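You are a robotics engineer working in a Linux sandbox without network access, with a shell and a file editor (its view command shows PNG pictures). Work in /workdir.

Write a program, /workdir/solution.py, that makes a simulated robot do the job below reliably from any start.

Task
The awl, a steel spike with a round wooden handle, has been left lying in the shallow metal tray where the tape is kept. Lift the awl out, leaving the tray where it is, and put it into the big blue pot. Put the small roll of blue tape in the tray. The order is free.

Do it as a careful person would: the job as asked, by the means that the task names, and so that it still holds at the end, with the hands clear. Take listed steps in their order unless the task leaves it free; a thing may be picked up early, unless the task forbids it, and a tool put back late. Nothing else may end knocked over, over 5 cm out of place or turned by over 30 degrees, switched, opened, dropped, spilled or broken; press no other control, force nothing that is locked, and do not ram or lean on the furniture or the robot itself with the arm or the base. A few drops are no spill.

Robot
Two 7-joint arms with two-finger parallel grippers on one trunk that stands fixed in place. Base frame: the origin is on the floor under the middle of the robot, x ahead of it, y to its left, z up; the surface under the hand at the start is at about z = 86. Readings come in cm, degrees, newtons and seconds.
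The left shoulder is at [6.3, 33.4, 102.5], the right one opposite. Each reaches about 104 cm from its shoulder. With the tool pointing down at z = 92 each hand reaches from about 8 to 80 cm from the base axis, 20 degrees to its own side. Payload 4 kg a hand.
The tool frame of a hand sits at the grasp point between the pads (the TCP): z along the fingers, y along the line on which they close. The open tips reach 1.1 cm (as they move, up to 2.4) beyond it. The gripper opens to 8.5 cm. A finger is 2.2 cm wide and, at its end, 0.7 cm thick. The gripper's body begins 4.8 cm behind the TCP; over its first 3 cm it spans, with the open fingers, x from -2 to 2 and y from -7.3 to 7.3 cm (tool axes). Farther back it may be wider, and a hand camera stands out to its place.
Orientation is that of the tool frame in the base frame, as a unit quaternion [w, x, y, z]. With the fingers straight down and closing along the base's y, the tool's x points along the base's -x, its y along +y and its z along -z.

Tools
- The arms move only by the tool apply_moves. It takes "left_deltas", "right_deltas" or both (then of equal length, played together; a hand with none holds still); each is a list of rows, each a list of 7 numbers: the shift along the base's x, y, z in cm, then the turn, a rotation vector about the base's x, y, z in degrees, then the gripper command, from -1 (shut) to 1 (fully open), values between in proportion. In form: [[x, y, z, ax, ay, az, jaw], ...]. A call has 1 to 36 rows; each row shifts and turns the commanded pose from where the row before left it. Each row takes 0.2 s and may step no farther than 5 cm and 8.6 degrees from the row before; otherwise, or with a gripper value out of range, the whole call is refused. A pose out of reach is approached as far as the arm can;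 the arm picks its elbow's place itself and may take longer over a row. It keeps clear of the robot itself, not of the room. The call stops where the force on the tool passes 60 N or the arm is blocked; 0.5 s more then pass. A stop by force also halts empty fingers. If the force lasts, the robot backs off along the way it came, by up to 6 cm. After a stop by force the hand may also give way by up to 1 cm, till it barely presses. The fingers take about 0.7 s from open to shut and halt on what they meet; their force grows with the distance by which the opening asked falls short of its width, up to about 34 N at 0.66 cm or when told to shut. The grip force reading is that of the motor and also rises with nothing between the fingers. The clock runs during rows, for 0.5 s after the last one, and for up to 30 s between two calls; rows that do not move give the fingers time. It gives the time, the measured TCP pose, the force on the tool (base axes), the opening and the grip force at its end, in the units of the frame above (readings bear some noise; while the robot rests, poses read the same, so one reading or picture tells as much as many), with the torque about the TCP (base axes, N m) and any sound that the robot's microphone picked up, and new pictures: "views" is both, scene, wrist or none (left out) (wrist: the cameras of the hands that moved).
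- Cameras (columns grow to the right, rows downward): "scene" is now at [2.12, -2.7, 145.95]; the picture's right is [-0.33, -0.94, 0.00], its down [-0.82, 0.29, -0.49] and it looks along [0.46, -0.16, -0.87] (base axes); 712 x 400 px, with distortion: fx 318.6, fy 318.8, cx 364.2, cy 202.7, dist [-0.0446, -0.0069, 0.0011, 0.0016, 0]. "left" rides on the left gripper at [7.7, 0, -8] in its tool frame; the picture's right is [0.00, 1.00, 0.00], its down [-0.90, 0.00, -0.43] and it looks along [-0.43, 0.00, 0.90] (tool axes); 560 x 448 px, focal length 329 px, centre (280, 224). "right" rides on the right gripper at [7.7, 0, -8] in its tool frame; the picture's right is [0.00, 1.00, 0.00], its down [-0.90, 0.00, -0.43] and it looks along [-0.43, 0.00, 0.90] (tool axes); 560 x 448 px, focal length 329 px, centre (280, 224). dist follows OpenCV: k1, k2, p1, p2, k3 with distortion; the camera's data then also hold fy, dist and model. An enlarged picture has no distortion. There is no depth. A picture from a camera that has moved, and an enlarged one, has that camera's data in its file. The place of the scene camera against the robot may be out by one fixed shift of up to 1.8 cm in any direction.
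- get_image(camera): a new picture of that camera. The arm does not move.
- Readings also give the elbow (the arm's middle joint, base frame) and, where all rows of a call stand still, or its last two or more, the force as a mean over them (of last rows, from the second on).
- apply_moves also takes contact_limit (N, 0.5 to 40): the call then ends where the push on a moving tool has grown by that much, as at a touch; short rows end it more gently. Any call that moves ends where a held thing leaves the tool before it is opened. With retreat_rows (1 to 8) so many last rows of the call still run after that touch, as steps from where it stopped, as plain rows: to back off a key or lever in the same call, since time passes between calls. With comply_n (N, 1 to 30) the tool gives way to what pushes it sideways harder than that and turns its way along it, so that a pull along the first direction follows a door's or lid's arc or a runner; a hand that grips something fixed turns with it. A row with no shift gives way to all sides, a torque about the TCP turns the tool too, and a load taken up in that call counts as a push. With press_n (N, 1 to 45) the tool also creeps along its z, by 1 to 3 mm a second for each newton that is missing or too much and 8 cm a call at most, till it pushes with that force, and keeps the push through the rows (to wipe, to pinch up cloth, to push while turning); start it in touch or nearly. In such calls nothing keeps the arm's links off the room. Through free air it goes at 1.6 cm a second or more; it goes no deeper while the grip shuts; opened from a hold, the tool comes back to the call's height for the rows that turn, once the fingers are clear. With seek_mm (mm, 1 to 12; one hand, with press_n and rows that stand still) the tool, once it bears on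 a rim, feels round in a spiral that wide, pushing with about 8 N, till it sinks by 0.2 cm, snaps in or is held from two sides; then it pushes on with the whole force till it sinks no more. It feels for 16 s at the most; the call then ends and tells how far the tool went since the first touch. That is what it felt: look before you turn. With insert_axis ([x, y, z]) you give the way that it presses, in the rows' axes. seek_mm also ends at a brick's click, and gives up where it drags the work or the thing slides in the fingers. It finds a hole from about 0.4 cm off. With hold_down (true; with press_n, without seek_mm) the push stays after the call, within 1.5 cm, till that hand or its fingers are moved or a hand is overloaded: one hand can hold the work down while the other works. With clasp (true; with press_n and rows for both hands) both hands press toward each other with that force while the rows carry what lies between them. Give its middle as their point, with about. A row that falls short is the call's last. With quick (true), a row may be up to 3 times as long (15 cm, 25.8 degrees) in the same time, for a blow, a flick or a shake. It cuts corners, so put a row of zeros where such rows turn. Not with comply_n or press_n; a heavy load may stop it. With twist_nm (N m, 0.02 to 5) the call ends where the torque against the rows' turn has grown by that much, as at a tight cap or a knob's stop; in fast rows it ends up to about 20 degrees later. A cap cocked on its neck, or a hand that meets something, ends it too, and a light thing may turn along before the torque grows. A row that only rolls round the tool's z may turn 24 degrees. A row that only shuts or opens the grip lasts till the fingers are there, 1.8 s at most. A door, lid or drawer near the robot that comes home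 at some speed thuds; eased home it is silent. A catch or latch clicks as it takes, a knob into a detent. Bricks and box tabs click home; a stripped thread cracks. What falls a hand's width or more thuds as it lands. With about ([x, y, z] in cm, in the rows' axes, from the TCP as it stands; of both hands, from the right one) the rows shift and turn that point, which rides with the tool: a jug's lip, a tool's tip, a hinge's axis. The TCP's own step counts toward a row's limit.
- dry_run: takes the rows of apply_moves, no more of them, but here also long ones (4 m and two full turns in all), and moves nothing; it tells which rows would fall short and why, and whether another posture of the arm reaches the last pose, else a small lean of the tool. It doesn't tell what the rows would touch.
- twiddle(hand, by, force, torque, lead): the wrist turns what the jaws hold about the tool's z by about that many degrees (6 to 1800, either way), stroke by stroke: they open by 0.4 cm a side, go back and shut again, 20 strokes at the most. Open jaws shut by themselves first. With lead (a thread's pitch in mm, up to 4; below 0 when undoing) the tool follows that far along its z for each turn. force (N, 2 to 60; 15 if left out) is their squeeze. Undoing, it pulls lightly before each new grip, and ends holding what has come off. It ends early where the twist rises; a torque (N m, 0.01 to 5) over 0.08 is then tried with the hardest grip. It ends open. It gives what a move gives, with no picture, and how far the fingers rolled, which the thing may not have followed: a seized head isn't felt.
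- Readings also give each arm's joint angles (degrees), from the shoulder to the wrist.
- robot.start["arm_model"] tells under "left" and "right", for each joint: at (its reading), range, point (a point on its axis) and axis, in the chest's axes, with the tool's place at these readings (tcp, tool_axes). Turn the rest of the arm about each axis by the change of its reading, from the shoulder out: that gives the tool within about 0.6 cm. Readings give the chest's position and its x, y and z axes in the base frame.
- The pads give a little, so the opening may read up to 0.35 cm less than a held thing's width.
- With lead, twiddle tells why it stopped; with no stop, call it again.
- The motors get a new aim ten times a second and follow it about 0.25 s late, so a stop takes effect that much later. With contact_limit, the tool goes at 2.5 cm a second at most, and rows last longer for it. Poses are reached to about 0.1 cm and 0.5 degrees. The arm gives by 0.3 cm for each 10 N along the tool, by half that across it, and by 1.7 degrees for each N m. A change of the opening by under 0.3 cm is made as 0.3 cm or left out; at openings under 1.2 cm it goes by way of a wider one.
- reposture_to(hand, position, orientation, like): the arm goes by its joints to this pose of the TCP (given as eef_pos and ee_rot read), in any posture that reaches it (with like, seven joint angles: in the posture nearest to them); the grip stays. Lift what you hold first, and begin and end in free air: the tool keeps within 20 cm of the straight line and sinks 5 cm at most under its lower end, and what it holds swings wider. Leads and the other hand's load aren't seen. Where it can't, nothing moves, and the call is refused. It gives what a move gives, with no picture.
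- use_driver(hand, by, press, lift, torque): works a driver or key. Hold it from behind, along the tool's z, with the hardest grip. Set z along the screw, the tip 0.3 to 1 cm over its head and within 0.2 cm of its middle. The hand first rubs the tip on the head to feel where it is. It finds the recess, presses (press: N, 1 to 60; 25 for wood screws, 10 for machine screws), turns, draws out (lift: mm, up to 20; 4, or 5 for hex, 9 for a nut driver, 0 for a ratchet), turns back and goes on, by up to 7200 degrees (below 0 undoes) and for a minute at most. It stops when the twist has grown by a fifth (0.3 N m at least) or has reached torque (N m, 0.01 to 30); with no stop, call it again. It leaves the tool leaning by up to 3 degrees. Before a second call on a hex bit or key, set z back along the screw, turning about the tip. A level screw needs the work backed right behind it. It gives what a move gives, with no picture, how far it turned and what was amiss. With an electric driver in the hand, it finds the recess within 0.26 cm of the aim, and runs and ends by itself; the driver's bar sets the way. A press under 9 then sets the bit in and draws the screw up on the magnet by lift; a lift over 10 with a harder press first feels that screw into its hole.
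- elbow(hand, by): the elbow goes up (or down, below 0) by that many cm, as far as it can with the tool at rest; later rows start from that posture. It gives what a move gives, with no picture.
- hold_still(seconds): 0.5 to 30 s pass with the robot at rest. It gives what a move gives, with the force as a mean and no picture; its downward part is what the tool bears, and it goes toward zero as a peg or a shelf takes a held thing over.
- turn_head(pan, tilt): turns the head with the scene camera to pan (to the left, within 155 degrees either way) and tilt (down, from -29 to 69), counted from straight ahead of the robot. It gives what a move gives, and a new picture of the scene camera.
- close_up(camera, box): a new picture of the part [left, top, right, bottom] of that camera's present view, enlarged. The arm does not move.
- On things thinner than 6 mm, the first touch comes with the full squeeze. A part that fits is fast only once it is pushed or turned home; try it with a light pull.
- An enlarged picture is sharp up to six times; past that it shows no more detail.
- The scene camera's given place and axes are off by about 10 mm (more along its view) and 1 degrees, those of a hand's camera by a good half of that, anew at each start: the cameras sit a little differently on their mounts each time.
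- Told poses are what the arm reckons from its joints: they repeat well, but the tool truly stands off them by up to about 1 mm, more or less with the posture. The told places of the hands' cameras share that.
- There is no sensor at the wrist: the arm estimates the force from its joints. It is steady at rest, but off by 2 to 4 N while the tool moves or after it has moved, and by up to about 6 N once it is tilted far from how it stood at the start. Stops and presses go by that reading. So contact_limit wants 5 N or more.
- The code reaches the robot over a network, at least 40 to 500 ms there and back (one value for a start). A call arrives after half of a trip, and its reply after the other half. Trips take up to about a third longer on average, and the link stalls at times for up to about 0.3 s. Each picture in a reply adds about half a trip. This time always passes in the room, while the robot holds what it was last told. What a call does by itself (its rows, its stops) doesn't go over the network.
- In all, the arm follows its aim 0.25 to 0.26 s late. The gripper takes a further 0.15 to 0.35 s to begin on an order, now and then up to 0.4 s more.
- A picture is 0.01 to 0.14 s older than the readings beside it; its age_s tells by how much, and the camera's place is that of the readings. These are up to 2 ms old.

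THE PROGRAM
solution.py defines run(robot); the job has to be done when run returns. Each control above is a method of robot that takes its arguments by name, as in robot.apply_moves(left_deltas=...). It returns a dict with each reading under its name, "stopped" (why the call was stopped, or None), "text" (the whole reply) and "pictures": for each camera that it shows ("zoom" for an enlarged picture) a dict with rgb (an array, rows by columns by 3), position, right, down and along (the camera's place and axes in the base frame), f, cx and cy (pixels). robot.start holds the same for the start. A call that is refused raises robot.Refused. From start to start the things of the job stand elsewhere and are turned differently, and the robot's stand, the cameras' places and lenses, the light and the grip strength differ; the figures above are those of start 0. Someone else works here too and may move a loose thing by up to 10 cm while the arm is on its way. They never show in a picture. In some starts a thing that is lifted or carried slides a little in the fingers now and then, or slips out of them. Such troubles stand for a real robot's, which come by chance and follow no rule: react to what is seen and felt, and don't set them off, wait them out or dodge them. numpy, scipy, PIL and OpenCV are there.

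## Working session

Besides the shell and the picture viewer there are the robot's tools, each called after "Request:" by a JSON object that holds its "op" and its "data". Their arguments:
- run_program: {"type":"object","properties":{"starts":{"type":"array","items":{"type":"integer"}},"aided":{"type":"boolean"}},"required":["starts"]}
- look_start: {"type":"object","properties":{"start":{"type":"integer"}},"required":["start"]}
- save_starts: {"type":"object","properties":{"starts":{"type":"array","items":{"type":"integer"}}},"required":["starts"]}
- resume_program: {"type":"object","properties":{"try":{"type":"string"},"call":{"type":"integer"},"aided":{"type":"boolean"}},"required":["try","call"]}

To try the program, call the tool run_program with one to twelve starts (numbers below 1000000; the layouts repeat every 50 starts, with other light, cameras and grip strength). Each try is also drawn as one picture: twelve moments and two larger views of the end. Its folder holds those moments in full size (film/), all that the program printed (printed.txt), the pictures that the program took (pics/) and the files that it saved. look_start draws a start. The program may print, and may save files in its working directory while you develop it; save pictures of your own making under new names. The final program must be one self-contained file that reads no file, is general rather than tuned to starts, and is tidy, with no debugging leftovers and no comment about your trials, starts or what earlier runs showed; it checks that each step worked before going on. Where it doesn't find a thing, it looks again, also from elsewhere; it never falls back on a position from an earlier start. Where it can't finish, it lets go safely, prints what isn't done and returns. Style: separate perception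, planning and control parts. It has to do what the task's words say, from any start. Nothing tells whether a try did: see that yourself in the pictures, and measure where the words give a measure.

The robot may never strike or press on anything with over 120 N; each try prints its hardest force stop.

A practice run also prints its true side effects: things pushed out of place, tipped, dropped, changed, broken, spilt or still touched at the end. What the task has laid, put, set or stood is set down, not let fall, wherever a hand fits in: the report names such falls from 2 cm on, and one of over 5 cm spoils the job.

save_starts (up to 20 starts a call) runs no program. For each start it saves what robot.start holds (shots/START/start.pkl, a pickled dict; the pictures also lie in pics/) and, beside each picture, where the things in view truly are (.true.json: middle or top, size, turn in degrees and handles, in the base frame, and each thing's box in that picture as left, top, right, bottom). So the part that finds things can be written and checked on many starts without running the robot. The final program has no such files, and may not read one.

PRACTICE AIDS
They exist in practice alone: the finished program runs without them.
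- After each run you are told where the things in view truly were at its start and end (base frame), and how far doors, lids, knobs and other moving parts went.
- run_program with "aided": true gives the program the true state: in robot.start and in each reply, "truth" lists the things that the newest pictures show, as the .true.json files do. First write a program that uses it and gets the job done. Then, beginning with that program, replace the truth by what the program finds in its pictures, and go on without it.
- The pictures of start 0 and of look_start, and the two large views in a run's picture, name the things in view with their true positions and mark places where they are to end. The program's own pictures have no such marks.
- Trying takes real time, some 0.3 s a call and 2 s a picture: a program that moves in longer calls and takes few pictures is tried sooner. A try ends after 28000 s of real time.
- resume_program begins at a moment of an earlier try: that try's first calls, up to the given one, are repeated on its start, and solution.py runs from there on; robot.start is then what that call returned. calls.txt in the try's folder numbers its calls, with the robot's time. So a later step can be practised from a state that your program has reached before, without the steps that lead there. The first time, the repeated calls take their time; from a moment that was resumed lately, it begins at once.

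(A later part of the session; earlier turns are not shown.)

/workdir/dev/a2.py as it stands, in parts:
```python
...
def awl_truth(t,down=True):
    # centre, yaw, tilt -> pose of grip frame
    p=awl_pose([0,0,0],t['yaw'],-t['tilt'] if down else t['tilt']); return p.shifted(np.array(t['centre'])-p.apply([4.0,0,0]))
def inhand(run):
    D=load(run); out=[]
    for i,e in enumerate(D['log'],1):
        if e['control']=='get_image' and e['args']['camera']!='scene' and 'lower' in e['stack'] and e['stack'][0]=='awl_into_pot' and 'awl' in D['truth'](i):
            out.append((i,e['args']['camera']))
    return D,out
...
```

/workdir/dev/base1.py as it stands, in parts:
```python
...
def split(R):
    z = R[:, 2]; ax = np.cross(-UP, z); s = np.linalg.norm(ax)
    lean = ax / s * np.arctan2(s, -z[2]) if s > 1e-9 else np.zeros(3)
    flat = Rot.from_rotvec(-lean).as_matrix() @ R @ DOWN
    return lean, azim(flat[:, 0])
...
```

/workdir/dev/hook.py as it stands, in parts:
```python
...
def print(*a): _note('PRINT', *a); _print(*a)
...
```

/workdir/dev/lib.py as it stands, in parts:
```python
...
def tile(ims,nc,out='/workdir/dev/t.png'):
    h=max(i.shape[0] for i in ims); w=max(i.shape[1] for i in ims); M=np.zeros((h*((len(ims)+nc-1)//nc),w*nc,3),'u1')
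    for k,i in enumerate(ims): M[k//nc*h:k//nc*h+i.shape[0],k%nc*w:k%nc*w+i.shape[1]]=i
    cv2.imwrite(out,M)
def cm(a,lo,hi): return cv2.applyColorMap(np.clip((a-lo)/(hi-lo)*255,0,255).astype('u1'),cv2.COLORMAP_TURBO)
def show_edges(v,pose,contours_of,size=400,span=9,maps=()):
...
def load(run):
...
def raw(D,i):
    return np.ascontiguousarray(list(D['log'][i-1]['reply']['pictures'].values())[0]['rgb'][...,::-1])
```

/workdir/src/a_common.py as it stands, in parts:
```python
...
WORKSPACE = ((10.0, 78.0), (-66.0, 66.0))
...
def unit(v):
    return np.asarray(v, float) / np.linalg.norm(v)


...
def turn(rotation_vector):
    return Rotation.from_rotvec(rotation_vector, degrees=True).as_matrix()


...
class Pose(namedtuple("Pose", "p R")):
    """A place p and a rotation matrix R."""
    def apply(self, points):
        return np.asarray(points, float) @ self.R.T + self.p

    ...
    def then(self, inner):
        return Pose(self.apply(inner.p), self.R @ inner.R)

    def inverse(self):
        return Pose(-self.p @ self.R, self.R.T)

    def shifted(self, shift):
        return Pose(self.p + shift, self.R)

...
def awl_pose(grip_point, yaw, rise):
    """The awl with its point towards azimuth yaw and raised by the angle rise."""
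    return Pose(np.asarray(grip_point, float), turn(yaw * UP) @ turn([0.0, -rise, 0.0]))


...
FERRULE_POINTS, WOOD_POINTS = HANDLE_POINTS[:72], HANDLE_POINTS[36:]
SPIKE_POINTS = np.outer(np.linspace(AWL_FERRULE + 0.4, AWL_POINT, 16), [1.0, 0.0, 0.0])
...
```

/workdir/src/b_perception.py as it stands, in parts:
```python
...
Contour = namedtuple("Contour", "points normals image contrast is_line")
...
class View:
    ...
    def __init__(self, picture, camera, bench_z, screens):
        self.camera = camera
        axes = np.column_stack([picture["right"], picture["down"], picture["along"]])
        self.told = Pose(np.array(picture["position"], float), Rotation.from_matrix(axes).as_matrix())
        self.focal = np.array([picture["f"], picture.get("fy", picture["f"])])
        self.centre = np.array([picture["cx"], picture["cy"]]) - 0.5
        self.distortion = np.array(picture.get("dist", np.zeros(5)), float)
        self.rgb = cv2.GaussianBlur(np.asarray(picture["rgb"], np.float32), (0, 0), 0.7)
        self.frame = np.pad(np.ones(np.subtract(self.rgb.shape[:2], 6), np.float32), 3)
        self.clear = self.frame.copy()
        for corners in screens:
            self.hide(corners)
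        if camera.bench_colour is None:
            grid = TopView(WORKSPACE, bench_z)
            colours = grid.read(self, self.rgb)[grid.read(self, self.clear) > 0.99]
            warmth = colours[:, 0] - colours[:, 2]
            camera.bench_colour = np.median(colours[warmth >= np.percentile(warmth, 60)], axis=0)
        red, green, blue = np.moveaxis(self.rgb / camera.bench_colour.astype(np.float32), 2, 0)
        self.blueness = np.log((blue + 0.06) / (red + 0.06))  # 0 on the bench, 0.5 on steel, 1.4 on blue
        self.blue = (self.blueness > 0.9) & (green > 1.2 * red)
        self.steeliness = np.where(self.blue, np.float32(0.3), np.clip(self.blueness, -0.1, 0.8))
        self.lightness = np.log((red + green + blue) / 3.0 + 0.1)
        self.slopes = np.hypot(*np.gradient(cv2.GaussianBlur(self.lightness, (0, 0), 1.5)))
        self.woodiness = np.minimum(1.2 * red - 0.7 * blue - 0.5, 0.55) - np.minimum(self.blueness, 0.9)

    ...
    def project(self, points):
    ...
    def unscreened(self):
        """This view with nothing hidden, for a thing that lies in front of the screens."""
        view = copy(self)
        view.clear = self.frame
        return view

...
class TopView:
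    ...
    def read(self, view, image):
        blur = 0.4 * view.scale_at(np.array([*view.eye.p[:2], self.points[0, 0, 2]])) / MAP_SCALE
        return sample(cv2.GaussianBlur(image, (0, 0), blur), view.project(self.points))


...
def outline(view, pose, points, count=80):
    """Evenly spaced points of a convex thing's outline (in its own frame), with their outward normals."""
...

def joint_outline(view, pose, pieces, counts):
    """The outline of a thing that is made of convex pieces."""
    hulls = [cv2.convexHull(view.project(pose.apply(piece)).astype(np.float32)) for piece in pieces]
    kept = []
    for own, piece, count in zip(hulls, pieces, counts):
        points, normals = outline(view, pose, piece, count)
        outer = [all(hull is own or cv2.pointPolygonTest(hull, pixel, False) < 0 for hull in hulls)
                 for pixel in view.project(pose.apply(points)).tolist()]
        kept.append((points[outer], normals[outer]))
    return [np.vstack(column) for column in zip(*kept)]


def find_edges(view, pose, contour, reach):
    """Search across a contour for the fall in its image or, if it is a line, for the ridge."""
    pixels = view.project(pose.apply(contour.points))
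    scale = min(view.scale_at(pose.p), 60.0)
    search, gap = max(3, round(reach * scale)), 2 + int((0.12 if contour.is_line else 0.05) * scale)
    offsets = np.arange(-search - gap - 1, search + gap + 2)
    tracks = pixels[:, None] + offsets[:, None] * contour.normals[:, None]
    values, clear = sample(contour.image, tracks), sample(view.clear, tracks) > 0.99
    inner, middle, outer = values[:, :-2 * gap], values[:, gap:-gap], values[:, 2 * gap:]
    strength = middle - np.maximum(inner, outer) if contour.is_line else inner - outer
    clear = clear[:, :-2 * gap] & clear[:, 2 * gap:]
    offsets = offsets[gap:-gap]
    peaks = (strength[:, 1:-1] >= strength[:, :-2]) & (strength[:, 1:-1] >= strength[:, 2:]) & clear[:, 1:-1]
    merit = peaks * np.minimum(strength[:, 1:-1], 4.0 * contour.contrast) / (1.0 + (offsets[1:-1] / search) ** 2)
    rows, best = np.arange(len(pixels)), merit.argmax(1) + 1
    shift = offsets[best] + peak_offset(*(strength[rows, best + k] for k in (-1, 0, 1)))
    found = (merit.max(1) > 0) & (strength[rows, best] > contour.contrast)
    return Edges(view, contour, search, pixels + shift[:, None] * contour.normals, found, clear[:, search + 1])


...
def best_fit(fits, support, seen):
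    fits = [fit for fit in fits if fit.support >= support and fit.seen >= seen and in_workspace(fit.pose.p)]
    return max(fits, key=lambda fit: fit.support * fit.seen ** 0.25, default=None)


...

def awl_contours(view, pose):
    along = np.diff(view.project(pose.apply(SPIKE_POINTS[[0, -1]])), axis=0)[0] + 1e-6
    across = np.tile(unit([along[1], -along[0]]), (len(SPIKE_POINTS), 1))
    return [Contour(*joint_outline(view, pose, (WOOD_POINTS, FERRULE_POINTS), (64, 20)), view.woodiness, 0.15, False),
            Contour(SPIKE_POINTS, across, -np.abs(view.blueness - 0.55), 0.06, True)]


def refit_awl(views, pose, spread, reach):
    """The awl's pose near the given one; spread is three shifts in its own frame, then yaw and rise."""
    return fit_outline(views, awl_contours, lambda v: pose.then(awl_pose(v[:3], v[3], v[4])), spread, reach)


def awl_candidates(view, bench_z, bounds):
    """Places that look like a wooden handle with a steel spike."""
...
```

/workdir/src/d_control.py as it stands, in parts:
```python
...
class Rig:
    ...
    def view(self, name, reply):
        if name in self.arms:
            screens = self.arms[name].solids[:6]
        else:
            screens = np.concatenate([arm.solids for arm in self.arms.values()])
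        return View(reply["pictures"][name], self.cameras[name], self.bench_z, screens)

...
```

```bash
cd /workdir && python3 dev/sum.py 009; python3 dev/show.py 009_start12 30 62 | cut -c1-220 | sed 's/q\[[^]]*\]//'
```

```text
009_start8 87 z86.00 pot0.95 tray0.81 tape0.88 awl0.81 | 
009_start9 87 z86.01 pot0.89 tray0.8 tape0.92 awl0.86 | 
009_start10 140 z86.05 pot0.9 tray0.8 tape0.96 awl0.88 | 31:STOP(take) stopped in row 4 (right hand): the held thing left; 31:Trying again: the awl slipped out of the fingers.; 52:STOP(set_down) stopped in row 1 (right hand): the held thing left; 52:Trying again: the awl slipped out of the fingers.; 75:slid awl [-0.23, -0.02, 0.02] [0.0, 34.0, 0.0]; 80:slid awl [-0.17, -0.05, -0.31] [0.0, 12.0, 0.0]; 85:slid awl [-0.04, -0.01, 0.33] [0.0, -10.0, -1.0]; 90:slid awl [0.06, -0.01, -0.27] [-0.0, 6.0, -0.0]; 94:slid awl [0.27, 0.08, 0.25] [0.0, -35.0, -0.0]
009_start11 76 z86.01 pot0.98 tray0.82 tape0.98 awl0.83 | 
009_start12 91 z86.03 pot0.93 tray0.81 tape0.9 awl0.87 | 35:in hand awl None; 40:slid awl [-0.17, 0.01, -0.66] [-0.0, 36.0, -1.0]; 45:slid awl [0.98, -0.0, 0.09] [0.0, -11.0, -0.0]
009_start13 76 z86.05 pot0.96 tray0.83 tape0.92 awl0.92 | 68:STOP(lower) stopped in row 12 (left hand): the force on the to
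009_start14 85 z85.95 pot0.96 tray0.81 tape0.92 awl0.91 | 
009_start15 163 z85.98 pot0.93 tray0.71 tape0.96 awl0.73 | 33:STOP(set_down) stopped in row 19 (right hand): the held thing lef; 33:Trying again: the awl slipped out of the fingers.; 61:slid awl [0.08, 0.05, -0.43] [-0.0, 21.0, -1.0]; 63:short; 65:STOP(set_down) stopped in row 6 (left hand): the arm was blocked ; 65:Trying again: the left hand did not get where it was sent.; 67:STOP(put_back) stopped in row 7 (left hand): the force on the too; 99:STOP(set_down) stopped in row 15 (left hand): the held thing left; 99:Trying again: the awl slipped out of the fingers.; 122:slid awl [0.3, 0.02, -0.52] [0.0, -1.0, -1.0]; 126:slid awl [-0.18, -0.0, 0.08] [0.0, 5.0, 0.0]
009_start16 76 z85.96 pot0.9 tray0.76 tape0.86 awl0.88 | 
009_start17 94 z86.04 pot0.97 tray0.8 tape0.86 awl0.88 | 64:STOP(set_down) stopped in row 12 (left hand): the held thing left; 64:Trying again: the tape slipped out of the fingers.
31 apply_mov take>move t40.5 r [39.4  6.6 94. ] w2.56 F[-2 -1 -2]  
33 apply_mov set_down>move t46.0 r [ 48.3 -24.9 107. ] w2.56 F[0 0 0]  
34 look scene [awl [48.2, -24.9, 101.3] -93.0 74] [pot [50.5, -31.9, 91.0] -130.0 0] [tape [28.4, 19.0, 86.9] -160.0 0] [tray [39.0, 5.0, 87.1] -90.0 0]
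35 look right
       in hand awl None
       find pot 2 ([50.55, -31.84, 86.03], 'x', [1.0, 0.0, 0.0], 's0.96 v0.78') 0.0s
36 apply_mov set_down>move t47.5 r [ 48.3 -25.  106.9] w2.56 F[ 0 -1 -2]  
38 apply_mov set_down>move t49.4 r [ 50.6 -29.7 106.9] w2.56 F[-3  0  2]  
39 look scene [awl [50.5, -29.4, 101.2] -94.0 78] [pot [52.6, -36.0, 91.0] -132.0 0]
40 look right
       in hand awl ([50.5, -28.48, 101.76], 'shift', [-0.17, 0.01, -0.66], 'turn', [-0.0, 36.0, -1.0], 's0.61 v1.00')
       find pot 2 ([52.54, -35.98, 86.03], 'x', [1.0, 0.0, 0.0], 's0.93 v0.78') 0.0s
41 apply_mov set_down>move t50.9 r [ 50.5 -29.7 107. ] w2.56 F[-3  0  2]  
43 apply_mov set_down>move t54.0 r [ 53.1 -33.6 107.8] w2.56 F[-3  0 -1]  
44 look scene [awl [52.3, -36.6, 103.0] -105.0 42] [pot [52.6, -36.1, 91.0] -131.0 0]
45 look right
       in hand awl ([52.29, -36.8, 102.74], 'shift', [0.98, -0.0, 0.09], 'turn', [0.0, -11.0, -0.0], 's0.77 v1.00')
       find pot 2 ([52.63, -36.04, 86.03], 'x', [1.0, 0.0, 0.0], 's0.96 v0.93') 0.0s
46 apply_mov set_down>move t55.5 r [ 53.1 -33.6 107.8] w2.56 F[-3  0 -1]  
48 apply_mov set_down>move t57.8 r [ 53.3 -33.6 109.1] w2.56 F[ 0  2 -1]  
49 look scene [awl [52.9, -35.2, 103.6] -105.0 60]
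50 look right
       in hand awl ([52.92, -35.24, 103.51], 'shift', [-0.17, 0.04, 0.13], 'turn', [0.0, -0.0, 1.0], 's0.82 v1.00')
       find pot 2 ([52.63, -36.09, 86.03], 'x', [1.0, 0.0, 0.0], 's0.97 v0.96') 0.0s
51 apply_mov set_down>lower>move t59.2 r [ 53.3 -33.7 109.1] w2.56 F[0 2 0]  
52 apply_mov set_down>lower>feel_towards t63.7 r [ 53.2 -33.7 101.9] w2.56 F[-2  1  0]  
53 look scene [awl [52.8, -35.2, 96.3] -106.0 59]
54 look right
       in hand awl ([52.85, -35.12, 96.33], 'shift', [-0.14, 0.0, -0.03], 'turn', [-0.0, 1.0, -0.0], 's0.84 v1.00')
       find pot 2 ([52.63, -36.03, 86.03], 'x', [1.0, 0.0, 0.0], 's0.99 v0.77') 0.0s
55 apply_mov set_down>lower>move t65.1 r [ 53.2 -33.7 101.9] w2.56 F[-3  2  0]  
56 apply_mov set_down>lower>feel_towards t67.7 r [ 53.2 -33.6  98.3] w2.56 F[-2  1  0]  
57 apply_mov set_down>release>set_opening t69.3 r [ 53.2 -33.6  98.3] w3.52 F[-1  0  1]  
58 apply_mov set_down>move t70.7 r [ 52.9 -34.6 101.2] w3.52 F[-2  1  1]  
59 apply_mov look_down_at>bring_up>travel>rise>move t72.3 r [ 52.9 -34.7 103. ] w3.52 F[0 1 0]  
61 apply_mov look_down_at>bring_up>travel>move t74.0 r [ 52.6 -36.  109.1] w8.51 F[-1 -1 -1]  
62 look right [awl [52.6, -35.9, 91.1] -105.0 45] [pot [52.5, -36.0, 91.0] -131.0 0]
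       find pot 1 ([52.61, -35.99, 86.03], 'x', [1.0, 0.0, 0.0], 's1.00 v1.00') 0.0s
```

View /workdir/runs/009_start12/film.png

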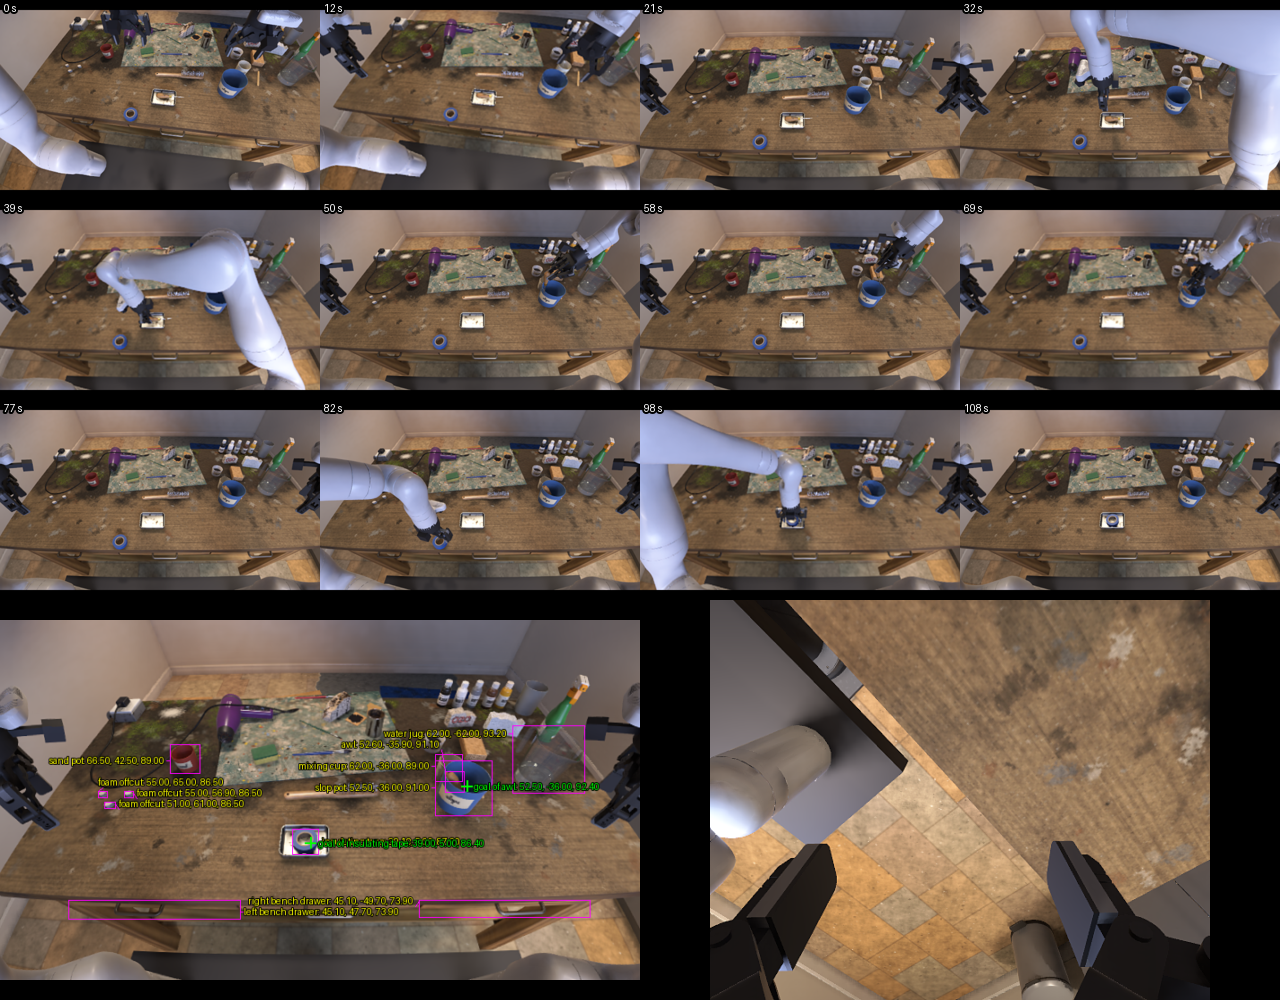

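```bash
cd /workdir && python3 dev/show.py 009_start10 26 112 | grep -v "find pot\|find tray\|find tape\|look scene$\|park>" | cut -c1-200 | sed 's/F\[.*q\[[^]]*\]//; s/\[tape[^]]*\][^]]*\]//; s/apply_mov //' 
```

```text
27 look right [awl [39.6, 2.0, 88.1] -91.0 11] [pot [37.4, -18.4, 91.0] -131.0 0]  [tray [39.0, 5.0, 87.1] -90.0 0]
       find awl 2 ([39.62, 6.08, 87.92], 'x', [-0.02, -0.99, 0.11], 's0.93 v1.00') 0.0s
28 take>grip>move t42.1 r [39.4  6.5 92.2] w3.65  
29 take>grip>feel_towards t44.5 r [39.4  6.3 89.2] w3.65  
30 take>grip>set_opening t46.2 r [39.4  6.4 89.2] w2.55  
31 take>move t47.8 r [39.5  6.4 94.1] w0.00  stopped in row 4 (right hand): the held thing left the tool; the commanded pose is now the measured one
       PRINT Trying again: the awl slipped out of the fingers.
35 look scene [awl [39.2, 0.5, 88.2] -93.0 8]
37 search_awl>look_down_at>bring_up>travel>move t59.3 r [ 39.6   4.7 108.9] w8.51  
38 look right
       find awl 1 ([39.33, 4.56, 87.99], 'x', [-0.06, -0.99, 0.12], 's0.91 v1.00') 1.2s
40 take>hover>bring_up>travel>move t63.1 r [ 39.4   4.9 103.1] w8.51  
42 look right
       find awl 2 ([39.33, 4.57, 88.11], 'x', [-0.06, -0.99, 0.1], 's0.90 v1.00') 0.0s
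44 take>hover>move t66.3 r [39.1  5.  92.8] w3.65  
46 look right
       find awl 2 ([39.39, 4.67, 87.99], 'x', [-0.07, -0.99, 0.11], 's0.95 v1.00') 0.0s
47 take>grip>move t68.2 r [39.3  5.  92.1] w3.65  
48 take>grip>feel_towards t70.5 r [39.1  5.1 89.2] w3.65  
49 take>grip>set_opening t72.5 r [39.2  5.1 89.2] w2.55  
50 take>move t74.0 r [39.1  5.1 94. ] w2.55  
52 set_down>move t75.0 r [39.1  5.  94. ] w0.00  stopped in row 1 (right hand): the held thing left the tool; the commanded pose is now the measured one
       PRINT Trying again: the awl slipped out of the fingers.
56 look scene [awl [38.8, -0.2, 88.3] -89.0 7]
58 search_awl>look_down_at>bring_up>travel>move t86.9 r [ 38.7   3.8 109. ] w8.47  
59 look right [tray [39.0, 4.7, 87.1] -90.0 0]
       find awl 1 ([38.71, 3.84, 87.96], 'x', [0.01, -1.0, 0.09], 's0.92 v1.00') 1.1s
61 take>hover>bring_up>travel>move t91.3 r [ 38.9   4.2 103.1] w8.47  
63 look right
       find awl 2 ([38.7, 3.84, 87.97], 'x', [0.01, -0.99, 0.12], 's0.93 v1.00') 0.0s
65 take>hover>move t94.6 r [38.7  4.3 92.8] w3.76  
67 look right
       find awl 2 ([38.77, 3.9, 87.92], 'x', [0.01, -0.99, 0.13], 's0.94 v1.00') 0.0s
68 take>grip>move t96.4 r [38.8  4.4 92.2] w3.76  
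69 take>grip>feel_towards t98.7 r [38.8  4.4 89.2] w3.76  
70 take>grip>set_opening t100.7 r [38.8  4.4 89.2] w2.55  
71 take>move t102.3 r [38.7  4.4 93.9] w2.55  
73 set_down>move t106.7 r [ 37.3 -16.5 107.2] w2.55  
74 look scene [awl [37.4, -16.1, 101.9] -79.0 81] [pot [37.2, -22.8, 91.0] -133.0 0] [tray [39.0, 4.6, 87.1] -90.0 0]
75 look right [awl [37.4, -16.1, 101.8] -80.0 81]
       in hand awl ([37.3, -15.86, 102.35], 'shift', [-0.23, -0.02, 0.02], 'turn', [0.0, 34.0, 0.0], 's0.65 v1.00')
76 set_down>move t108.8 r [ 37.3 -16.5 107. ] w2.55  
78 set_down>move t112.2 r [ 37.1 -20.4 107.3] w2.55  
79 look scene [awl [37.2, -23.0, 102.7] -88.0 47]
80 look right
       in hand awl ([37.09, -21.48, 102.44], 'shift', [-0.17, -0.05, -0.31], 'turn', [0.0, 12.0, 0.0], 's0.74 v1.00')
81 set_down>move t114.3 r [ 37.1 -20.4 107.3] w2.55  
83 set_down>move t116.7 r [ 37.2 -20.3 107.3] w2.55  
84 look scene [awl [37.3, -23.9, 103.5] -89.0 35]
85 look right
       in hand awl ([37.06, -23.17, 103.59], 'shift', [-0.04, -0.01, 0.33], 'turn', [0.0, -10.0, -1.0], 's0.84 v1.00')
86 set_down>move t118.7 r [ 37.2 -20.3 107.4] w2.55  
88 set_down>move t121.2 r [ 37.1 -20.4 107.2] w2.55  
89 look scene [awl [37.2, -23.1, 102.7] -88.0 45]
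90 look right
       in hand awl ([36.93, -21.96, 102.52], 'shift', [0.06, -0.01, -0.27], 'turn', [-0.0, 6.0, -0.0], 's0.64 v1.00')
91 set_down>lower>move t123.5 r [ 37.1 -20.4 107.2] w2.55  
92 set_down>lower>feel_towards t127.9 r [ 37.1 -20.4 100.4] w2.55  
93 look scene [awl [37.2, -24.3, 97.6] -89.0 19]
94 look right
       in hand awl ([37.12, -24.21, 97.82], 'shift', [0.27, 0.08, 0.25], 'turn', [0.0, -35.0, -0.0], 's0.89 v1.00')
95 set_down>move t130.7 r [ 37.1 -20.4 107.1] w2.55  
97 set_down>move t134.0 r [ 37.  -20.7 107.2] w2.55  
98 look scene [awl [37.1, -22.3, 102.6] -89.0 53]
99 look right
       in hand awl ([37.01, -22.44, 102.8], 'shift', [0.11, -0.02, -0.03], 'turn', [0.0, -0.0, 0.0], 's0.96 v1.00')
100 set_down>lower>move t135.8 r [ 37.1 -20.9 107.2] w2.55  
101 set_down>lower>feel_towards t140.1 r [ 37.1 -20.9 100.2] w2.55  
102 look scene [awl [37.1, -22.5, 95.6] -90.0 53]
103 look right
       in hand awl ([37.07, -22.49, 95.86], 'shift', [-0.12, 0.02, 0.02], 'turn', [0.0, 1.0, -0.0], 's0.96 v1.00')
104 set_down>lower>move t141.9 r [ 37.1 -20.8 100.2] w2.55  
105 set_down>lower>feel_towards t144.5 r [ 37.  -20.8  96.7] w2.55  
106 set_down>release>set_opening t146.3 r [ 37.  -20.8  96.7] w3.61  
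107 set_down>move t147.7 r [ 37.  -22.4  99.2] w3.61  
108 look_down_at>bring_up>travel>rise>move t150.1 r [ 37.  -22.4 103.1] w3.61  
110 look_down_at>bring_up>travel>move t152.0 r [ 37.1 -23.  109. ] w8.47  
111 look right [awl [37.1, -22.7, 91.1] -82.0 51] [pot [37.2, -22.8, 91.0] -134.0 0]
```

```bash
cd /workdir && python3 dev/show.py 009_start15 31 132 | grep -v "find pot\|find tray\|find tape\|look scene$\|park>" | cut -c1-260 | sed 's/\[tape[^]]*\][^]]*\]//; s/apply_mov //' 
```

```text
33 set_down>move t47.7 r [ 33.5 -17.1 100.6] w0.00 F[2 0 0] q[  0   1 -10 118 -24  60  91] stopped in row 19 (right hand): the held thing left the tool; the commanded pose is now the measured one
       PRINT Trying again: the awl slipped out of the fingers.
37 look scene [awl [33.8, -3.1, 86.8] 91.0 154] [pot [30.5, -35.0, 91.0] -172.0 0]  [tray [39.0, 10.0, 87.1] -90.0 0]
39 search_awl>look_down_at>bring_up>travel>move t57.4 r [ 33.4 -17.2 109. ] w8.53 F[0 0 0] q[ 11   1 -19  97   0  82  50] 
40 look right
       find awl 1 None 1.2s
42 search_awl>look_down_at>bring_up>travel>move t61.3 r [ 39.1  10.1 109. ] w8.53 F[0 1 1] q[ 40  35 -28  52  16  95  41] 
43 look right
       find awl 1 ([33.7, -7.08, 87.76], 'x', [0.01, 1.0, -0.01], 's0.74 v1.00') 1.2s
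47 take>hover>bring_up>travel>move t72.1 l [ 33.7  -7.2 103.1] w8.53 F[0 1 0] q[ 43  27 -21  76   9  79  28] 
49 look left
       find awl 2 ([33.85, -7.25, 87.55], 'x', [-0.02, 0.99, -0.13], 's0.79 v1.00') 0.0s
51 take>hover>move t75.5 l [33.9 -7.4 92.1] w5.05 F[2 2 1] q[ 46  36 -18  82  14  69  22] 
53 look left
       find awl 2 ([33.89, -7.18, 87.34], 'x', [-0.02, 0.99, -0.11], 's0.74 v1.00') 2.4s
54 take>grip>move t79.3 l [33.9 -7.3 91.5] w5.05 F[2 0 0] q[ 46  36 -18  83  14  68  21] 
55 take>grip>feel_towards t81.5 l [33.9 -7.3 88.6] w5.05 F[0 1 2] q[ 47  38 -17  85  15  64  21] 
56 take>grip>set_opening t83.4 l [33.9 -7.3 88.6] w2.57 F[0 1 2] q[ 47  38 -17  85  15  64  21] 
57 take>move t85.0 l [33.9 -7.2 93.4] w2.57 F[1 1 0] q[ 46  35 -18  81  14  71  22] 
59 set_down>move t90.4 l [ 30.4 -37.2 106.7] w2.57 F[-1  1  0] q[ 51  40 -28  62   5  44  20] 
60 look scene [awl [30.4, -37.0, 101.4] 86.0 105] [pot [28.8, -40.8, 91.0] -169.0 0]
61 look left [awl [30.5, -37.0, 101.5] 86.0 105]
       in hand awl ([30.39, -36.96, 101.74], 'shift', [0.08, 0.05, -0.43], 'turn', [-0.0, 21.0, -1.0], 's0.81 v1.00')
62 set_down>move t92.0 l [ 30.4 -37.2 106.9] w2.57 F[-1  0  1] q[ 51  40 -28  62   5  45  20] 
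63 dry_run set_down>plan_set_down>can_follow left hand would fall short: row 6 (row 6: joint 4 at its end (1 is at the shoulder); short by 0.9 cm and 2.0 degrees; another posture of the arm reach
65 set_down>move t94.7 l [ 30.8 -40.6 110.9] w2.57 F[-3  2 -2] q[ 61  49 -23  31   8  70  16] stopped in row 6 (left hand): the arm was blocked (hand on the other arm); the commanded pose is now the measured one
       PRINT Trying again: the left hand did not get where it was sent.
66 put_back>move t102.3 l [33.9 -7.2 91.1] w2.57 F[ 0 -1  1] q[ 46  37 -18  83  15  68  22] 
67 put_back>feel_towards t104.7 l [33.9 -7.3 89. ] w2.57 F[1 0 2] q[ 47  38 -18  85  15  64  20] stopped in row 7 (left hand): the force on the tool changed by as much as was asked; the commanded pose now lies on the row's line, as far along as the t
68 put_back>release>set_opening t106.3 l [33.9 -7.3 89. ] w3.59 F[1 1 1] q[ 47  38 -18  85  15  64  20] 
74 look scene [awl [33.9, -2.9, 86.8] 90.0 152]
76 search_awl>look_down_at>bring_up>travel>move t116.4 r [ 30.7 -40.6 108.9] w8.53 F[ 1 -1  2] q[-12  -7   5 105   0  82  49] 
77 look right
       find awl 1 None 1.2s
79 search_awl>look_down_at>bring_up>travel>move t119.0 r [ 29.9 -45.4 109. ] w8.53 F[1 0 0] q[-16  -6  10 104   1  82  48] 
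80 look right
       find awl 1 None 1.2s
82 search_awl>look_down_at>bring_up>travel>move t124.5 r [ 39.1  10.2 108.9] w8.53 F[-1  0  0] q[ 40  36 -30  52  18  96  40] 
83 look right
       find awl 1 ([33.68, -6.69, 87.78], 'x', [0.02, 1.0, -0.02], 's0.76 v1.00') 1.2s
87 take>hover>bring_up>travel>move t133.9 l [ 33.7  -7.  103. ] w8.48 F[1 2 2] q[ 41  27 -23  76  11  79  27] 
89 look left
       find awl 2 ([33.83, -7.03, 87.5], 'x', [-0.0, 0.99, -0.12], 's0.77 v1.00') 0.0s
91 take>hover>move t136.5 l [33.9 -7.  92. ] w5.00 F[1 1 1] q[ 44  36 -20  83  15  68  22] 
93 look left
       find awl 2 ([33.85, -7.02, 87.37], 'x', [-0.0, 0.99, -0.11], 's0.73 v1.00') 2.4s
94 take>grip>move t140.2 l [33.8 -7.2 91.6] w5.00 F[ 0 -1  2] q[ 45  36 -20  83  16  69  21] 
95 take>grip>feel_towards t142.4 l [33.8 -7.  88.6] w5.00 F[-1  1  2] q[ 46  38 -19  86  16  64  20] 
96 take>grip>set_opening t144.1 l [33.8 -7.  88.7] w2.57 F[-1  1  2] q[ 46  38 -19  86  16  64  20] 
97 take>move t145.5 l [33.9 -7.1 93.5] w2.57 F[0 0 0] q[ 45  35 -20  81  15  71  22] 
99 set_down>move t149.2 l [ 31.2 -26.4  97.4] w0.00 F[1 0 2] q[ 51  40 -24  68  10  59  18] stopped in row 15 (left hand): the held thing left the tool; the commanded pose is now the measured one
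       PRINT Trying again: the awl slipped out of the fingers.
103 look scene [awl [31.3, -19.3, 86.8] 90.0 132]
105 search_awl>look_down_at>bring_up>travel>move t159.2 r [ 31.2 -26.3 108.9] w8.53 F[ 0 -2  1] q[ -1  -7 -13 104  -1  82  52] 
106 look right
       find awl 1 ([31.25, -23.2, 87.87], 'x', [0.03, 1.0, 0.03], 's0.88 v0.96') 1.2s
108 take>hover>bring_up>travel>move t162.9 r [ 31.6 -23.5 103. ] w8.53 F[ 0 -1  2] q[  3  -3 -15 112  -1  70  69] 
110 look right
       find awl 2 ([31.2, -23.24, 87.72], 'x', [0.0, 0.99, -0.14], 's0.79 v1.00') 0.0s
112 take>hover>move t171.4 r [ 31.6 -23.3  92.5] w5.05 F[ 2 -1  0] q[  -6   16  -21  116   -4   62 -106] 
114 look right
       find awl 2 ([31.34, -23.4, 87.34], 'x', [-0.01, 0.99, -0.11], 's0.82 v1.00') 0.0s
115 take>grip>move t172.8 r [ 31.7 -23.5  92.1] w5.05 F[1 0 2] q[  -6   16  -21  117   -3   60 -106] 
116 take>grip>feel_towards t175.0 r [ 31.7 -23.6  89. ] w5.05 F[1 0 2] q[  -6   20  -20  120   -3   54 -105] 
117 take>grip>set_opening t176.9 r [ 31.7 -23.6  89. ] w2.57 F[0 0 2] q[  -6   20  -20  120   -3   54 -105] 
118 take>move t179.1 r [ 31.6 -23.6  93.8] w2.57 F[ 0  1 -1] q[  -6   15  -21  115   -4   64 -104] 
120 set_down>move t183.5 r [ 28.3 -42.5 107.1] w2.57 F[-1  0  0] q[   2    1  -17  114   32   89 -132] 
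121 look scene [awl [28.7, -41.1, 102.3] 73.0 104]
122 look right
       in hand awl ([28.71, -41.19, 102.34], 'shift', [0.3, 0.02, -0.52], 'turn', [0.0, -1.0, -1.0], 's0.82 v1.00')
123 set_down>lower>move t185.1 r [ 28.3 -42.5 107. ] w2.57 F[0 0 0] q[   2    2  -18  114   32   90 -132] 
124 set_down>lower>feel_towards t189.2 r [ 28.3 -42.5 100.6] w2.57 F[ 0 -1  2] q[   3    8  -18  122   34   80 -141] 
125 look scene [awl [28.6, -41.1, 95.8] 75.0 105]
126 look right [awl [28.6, -41.2, 95.8] 75.0 105]
       in hand awl ([28.48, -41.48, 95.79], 'shift', [-0.18, -0.0, 0.08], 'turn', [0.0, 5.0, 0.0], 's0.76 v1.00')
127 set_down>lower>move t190.8 r [ 28.3 -42.6 100.6] w2.57 F[ 0 -1  0] q[   0    4  -16  122   32   76 -135] 
128 set_down>lower>feel_towards t193.4 r [ 28.1 -42.6  97. ] w2.57 F[ 0 -2  1] q[   1    8  -16  127   34   70 -141] 
129 set_down>release>set_opening t195.1 r [ 28.2 -42.6  97. ] w3.59 F[ 0 -1  2] q[   1    8  -16  126   34   71 -141] 
130 set_down>move t196.1 r [ 28.6 -40.9  99.5] w3.59 F[ 0 -1  1] q[   3    7  -18  122   31   76 -140] 
131 look_down_at>bring_up>travel>rise>move t198.3 r [ 28.7 -40.9 102.9] w3.59 F[-1 -1  1] q[-12  -8   6 117   1  71 -86] 
133 look_down_at>bring_up>travel>move t203.8 r [ 28.7 -40.9 109. ] w8.48 F[ 1 -1  0] q[  2 -11  17 108   3  82  46] 
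```

```bash
cd /workdir && cat > dev/a8.py <<'EOF'
exec(open('/workdir/dev/a2.py').read().split("if __name__")[0])
ims=[]
for run,L in (('009_start12',(35,40,45)),('009_start10',(75,80,85))):
    D=load(run)
    for i in L:
        P=awl_truth(D['truth'](i)['awl']); h=D['tool'](i,'right').inverse().then(P); print(run,i,h.p,round(np.degrees(np.arctan2(h.R[2,0],h.R[0,0]))))
        w=D['view'](i); a=raw(D,i)[128:448,120:440]
        v=D['view'](i-1); c=v.project(P.apply([4,0,0])); k=3.2
        b=cv2.warpAffine(raw(D,i-1),np.array([[k,0,160-k*c[0]],[0,k,160-k*c[1]]]),(320,320))
        for u in v.project(P.apply([[0,0,0],[10.8,0,0]])): cv2.circle(b,tuple(np.round((u-c)*k+160).astype(int)),5,(0,255,0),1)
        ims+=[a,b]
tile(ims,4)
EOF
python3 dev/a8.py
```

```text
009_start12 35 [-0.26 -0.03  2.15] 145
009_start12 40 [-0.26 -0.    2.13] 141
009_start12 45 [-0.23 -0.07  2.14] 141
009_start10 75 [-0.11  0.    1.72] 138
009_start10 80 [-0.02 -0.02  1.66] 138
009_start10 85 [-0.11  0.06  1.58] 137
```

View /workdir/dev/t.png

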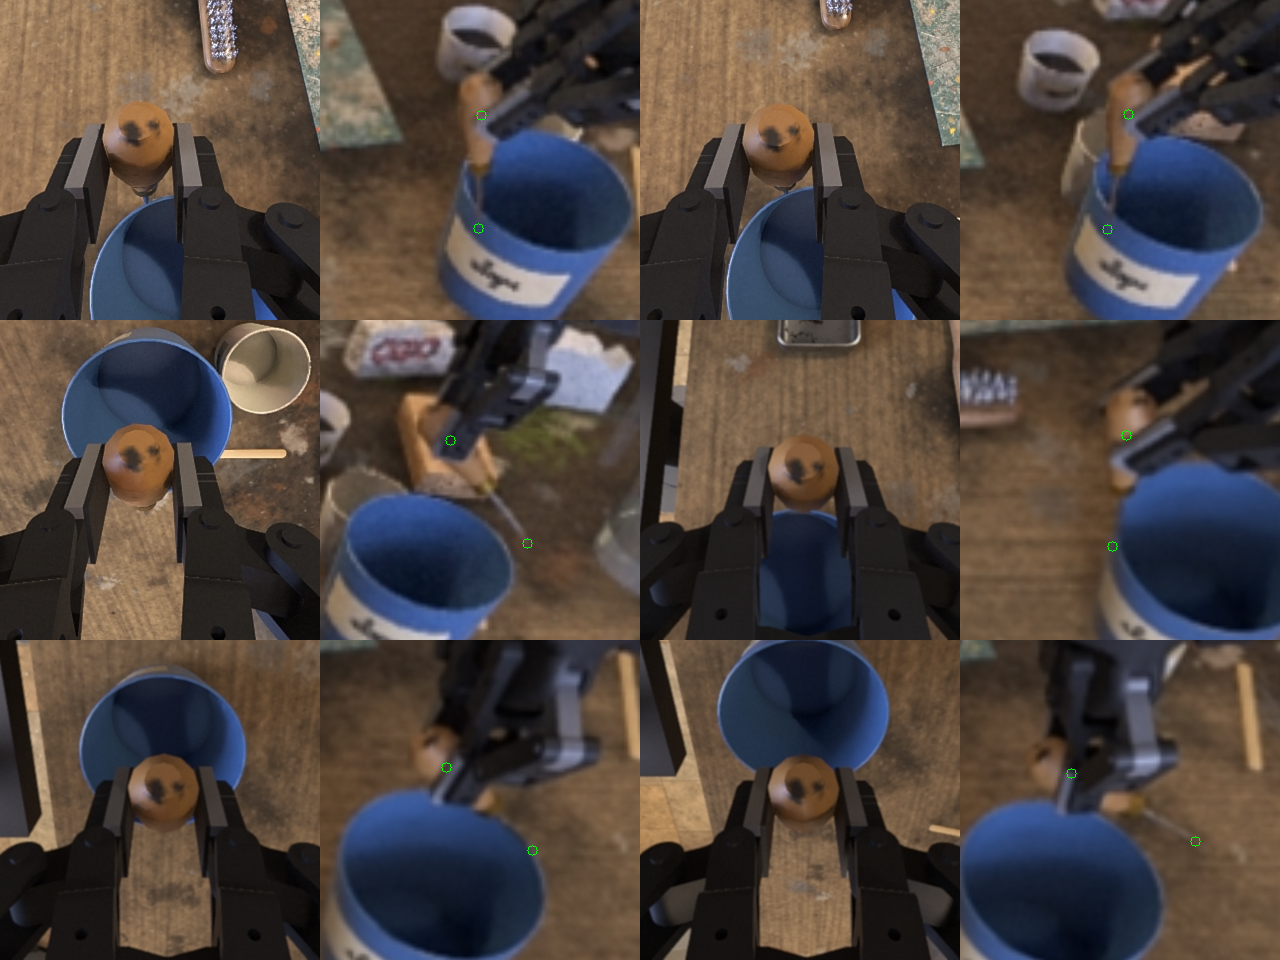

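```bash
cd /workdir && python3 - <<'EOF'
def sub(f,a,b,n=1):
    s=open(f).read(); assert s.count(a)>=1,(f,a); assert n==0 or s.count(a)==n,(f,a,s.count(a)); open(f,'w').write(s.replace(a,b))
B='/workdir/src/b_perception.py'
s=open(B).read(); i=s.index("def joint_outline"); j=s.index("def find_edges")
s=s[:i]+'''def uncovered(view, pose, contour, *pieces):
    """The part of a contour that these convex pieces of the same thing leave in view."""
    hulls = [cv2.convexHull(view.project(pose.apply(piece)).astype(np.float32)) for piece in pieces]
    keep = [all(cv2.pointPolygonTest(hull, pixel, False) < 0 for hull in hulls)
            for pixel in view.project(pose.apply(contour.points)).tolist()]
    return contour._replace(points=contour.points[keep], normals=contour.normals[keep])


'''+s[j:]
i=s.index("def awl_contours"); j=s.index("def refit_awl")
s=s[:i]+'''def awl_contours(view, pose):
    along = np.diff(view.project(pose.apply(SPIKE_POINTS[[0, -1]])), axis=0)[0] + 1e-6
    across = np.tile(unit([along[1], -along[0]]), (len(SPIKE_POINTS), 1))
    spike = Contour(SPIKE_POINTS, across, view.greyness, 0.06, True)
    wood = Contour(*outline(view, pose, WOOD_POINTS, 64), view.woodiness, 0.15, False)
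    ferrule = Contour(*outline(view, pose, FERRULE_POINTS, 20), view.woodiness, 0.15, False)
    contours = [uncovered(view, pose, wood, FERRULE_POINTS), uncovered(view, pose, ferrule, WOOD_POINTS),
                uncovered(view, pose, spike, FERRULE_POINTS, WOOD_POINTS)]
    return [contour for contour in contours if len(contour.points)]


'''+s[j:]
open(B,'w').write(s)
sub(B,"        self.lightness =","        self.greyness = -np.abs(self.blueness - 0.55)\n        self.lightness =")
EOF
cat > dev/a9.py <<'EOF'
exec(open('/workdir/dev/a2.py').read().split("if __name__")[0])
def truth_pose(t):
    # tilt is that of the awl's own z; recover the slant from its vertical extent
    lo,hi=t['foot_top_z']; s=np.degrees(np.arcsin(np.clip((hi-lo-2.6*0.63)/13.6,-1,1)))
    return awl_truth(t)
data=[]
for run in sorted(glob.glob('/workdir/runs/00[89]_*')):
    run=run.split('/')[-1]
    if run=='009_start15': continue
    D,L=inhand(run)
    for i,s in L: data.append((run,i,D['view'](i-1),D['view'](i),awl_truth(D['truth'](i)['awl']),D['tool'](i,s)))
nom=Pose(np.array([-0.15,0,1.5]),turn([0,-167,0]))
def multi(views,expected,spread=(0.6,0.15,0.3,1.5,8.0)):
    def refit(slide,pivot): return refit_awl(views,expected.then(Pose(np.array([slide,0,0]),turn([0,pivot,0]))),spread,0.6)
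    return best_fit([refit(0,0)],0.85,0.4) or best_fit([refit(*s) for s in product((0.0,1.0),(0,-12,12,-25,25,35,45,60))],0.0,0.4)
for name,mk in (('wrist',lambda h,w:[w.unscreened()]),('both',lambda h,w:[h,w.unscreened()])):
    E=[]
    for run,i,h,w,P,T in data:
        f=multi(mk(h,w),T.then(nom)); e=P.inverse().then(f.pose); hh=T.inverse().then(P); ang=np.degrees(np.arctan2(hh.R[2,0],hh.R[0,0]))
        err=np.degrees(np.arctan2(e.R[2,0],e.R[0,0])); E.append([*e.p,err,f.support])
        if ang<160 or abs(err)>4 or f.support<0.8: print(name,run,i,round(ang),e.p,round(err),round(f.support,2))
    E=np.array(E); print(name,len(E),E.mean(0),E.std(0))
EOF
python3 dev/a9.py
cat > dev/a10.py <<'EOF'
exec(open('/workdir/dev/a2.py').read().split("if __name__")[0])
D=load('009_start15'); ims=[]
for i in (37,40,43,49,53,106):
    v=D['view'](i); t=D['truth'](i).get('awl') or D['truth'](37)['awl']
    P=awl_pose([0,0,0],t['yaw'],-6.9); P=P.shifted(np.array(t['centre'])-P.apply([4,0,0]))
    f=refit_awl([v],P,(1,1,.4,6,8),.6); print(i,f.pose.p-P.p,f.pose.R[:,0],f.support,f.seen,[ (c.p.round(1).tolist()) for c in awl_candidates(v,D['z'],WORKSPACE)])
    ims+=show_edges(v,f.pose,awl_contours,size=330,span=9,maps=[cm(v.woodiness,-.6,.6)])
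tile(ims,4)
EOF
python3 dev/a10.py
```

```text
wrist 009_start10 75 138 [-0.72  0.02 -0.07] -20 0.84
wrist 009_start10 80 138 [-0.56 -0.05  0.15] -8 0.89
wrist 009_start10 85 137 [-0.67 -0.11  0.12] -7 0.83
wrist 009_start10 90 138 [-0.58 -0.08  0.15] -7 0.7
wrist 009_start10 94 158 [-0.1  -0.01  0.02] 2 0.92
wrist 009_start10 99 159 [-0.02 -0.07  0.1 ] 2 0.99
wrist 009_start10 103 159 [-0.19 -0.02  0.11] 0 1.0
wrist 009_start12 35 145 [0.73 0.15 0.56] -16 0.53
wrist 009_start12 40 141 [-0.6  -0.01  0.22] 4 0.62
wrist 009_start12 45 141 [ 0.08  0.06 -0.06] 1 0.81
wrist 009_start12 50 140 [-0.06  0.02 -0.08] 1 0.91
wrist 009_start12 54 141 [-0.17  0.02 -0.03] 0 0.96
wrist 44 [-0.14 -0.01 -0.05 -0.19  0.9 ] [0.23 0.05 0.15 4.54 0.09]
both 009_start10 75 138 [-0.28 -0.05  0.18] -1 0.85
both 009_start10 80 138 [ 0.15 -0.04  0.08] 0 0.83
both 009_start10 85 137 [ 0.01 -0.16 -0.25] -11 0.88
both 009_start10 90 138 [-0.51 -0.08  0.28] -1 0.69
both 009_start10 94 158 [-0.1  -0.01  0.01] 2 0.91
both 009_start10 99 159 [-0.03 -0.07  0.1 ] 1 0.99
both 009_start10 103 159 [-0.19 -0.02  0.11] 0 1.0
both 009_start11 39 166 [-0.01  0.02 -0.07] 3 0.8
both 009_start12 35 145 [0.81 0.16 0.8 ] -7 0.51
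both 009_start12 40 141 [-0.39  0.03  0.02] 0 0.79
both 009_start12 45 141 [-0.04  0.09 -0.02] 0 0.84
both 009_start12 50 140 [-0.07  0.02 -0.08] 1 0.79
both 009_start12 54 141 [-0.19  0.02 -0.02] 0 0.91
both 44 [-0.09 -0.01 -0.05  0.58  0.88] [0.18 0.06 0.18 2.31 0.08]
37 [ 0.1  -0.07  0.12] [-0.03  0.99 -0.12] 0.6 1.0 [[22.0, -27.4, 87.6], [22.0, -48.0, 87.6], [34.8, -7.4, 87.6]]
40 [-0.11 -0.18 -0.03] [-0.02  0.99 -0.11] 1.0 0.48314606741573035 [[21.6, -37.4, 87.6], [33.8, -6.8, 87.6], [20.8, -39.8, 87.6]]
43 [-0.15 -0.06  0.18] [-0.01  0.99 -0.13] 0.8160919540229885 1.0 [[33.8, -7.4, 87.6], [34.6, -5.0, 87.6], [33.8, -10.0, 87.6]]
49 [-0.01 -0.15  0.11] [-0.02  0.99 -0.1 ] 0.9767441860465116 1.0 [[33.8, -7.6, 87.6], [54.4, 6.4, 87.6], [24.0, 21.6, 87.6]]
53 [ 0.   -0.02 -0.13] [-0.02  1.   -0.09] 0.8809523809523809 1.0 [[33.8, -7.6, 87.6], [34.4, -4.4, 87.6], [20.0, -9.6, 87.6]]
106 [-0.07  0.05  0.36] [ 0.02  1.   -0.08] 0.872093023255814 0.9662921348314607 [[31.4, -23.6, 87.6], [31.4, -26.2, 87.6], [19.2, -42.8, 87.6]]
```

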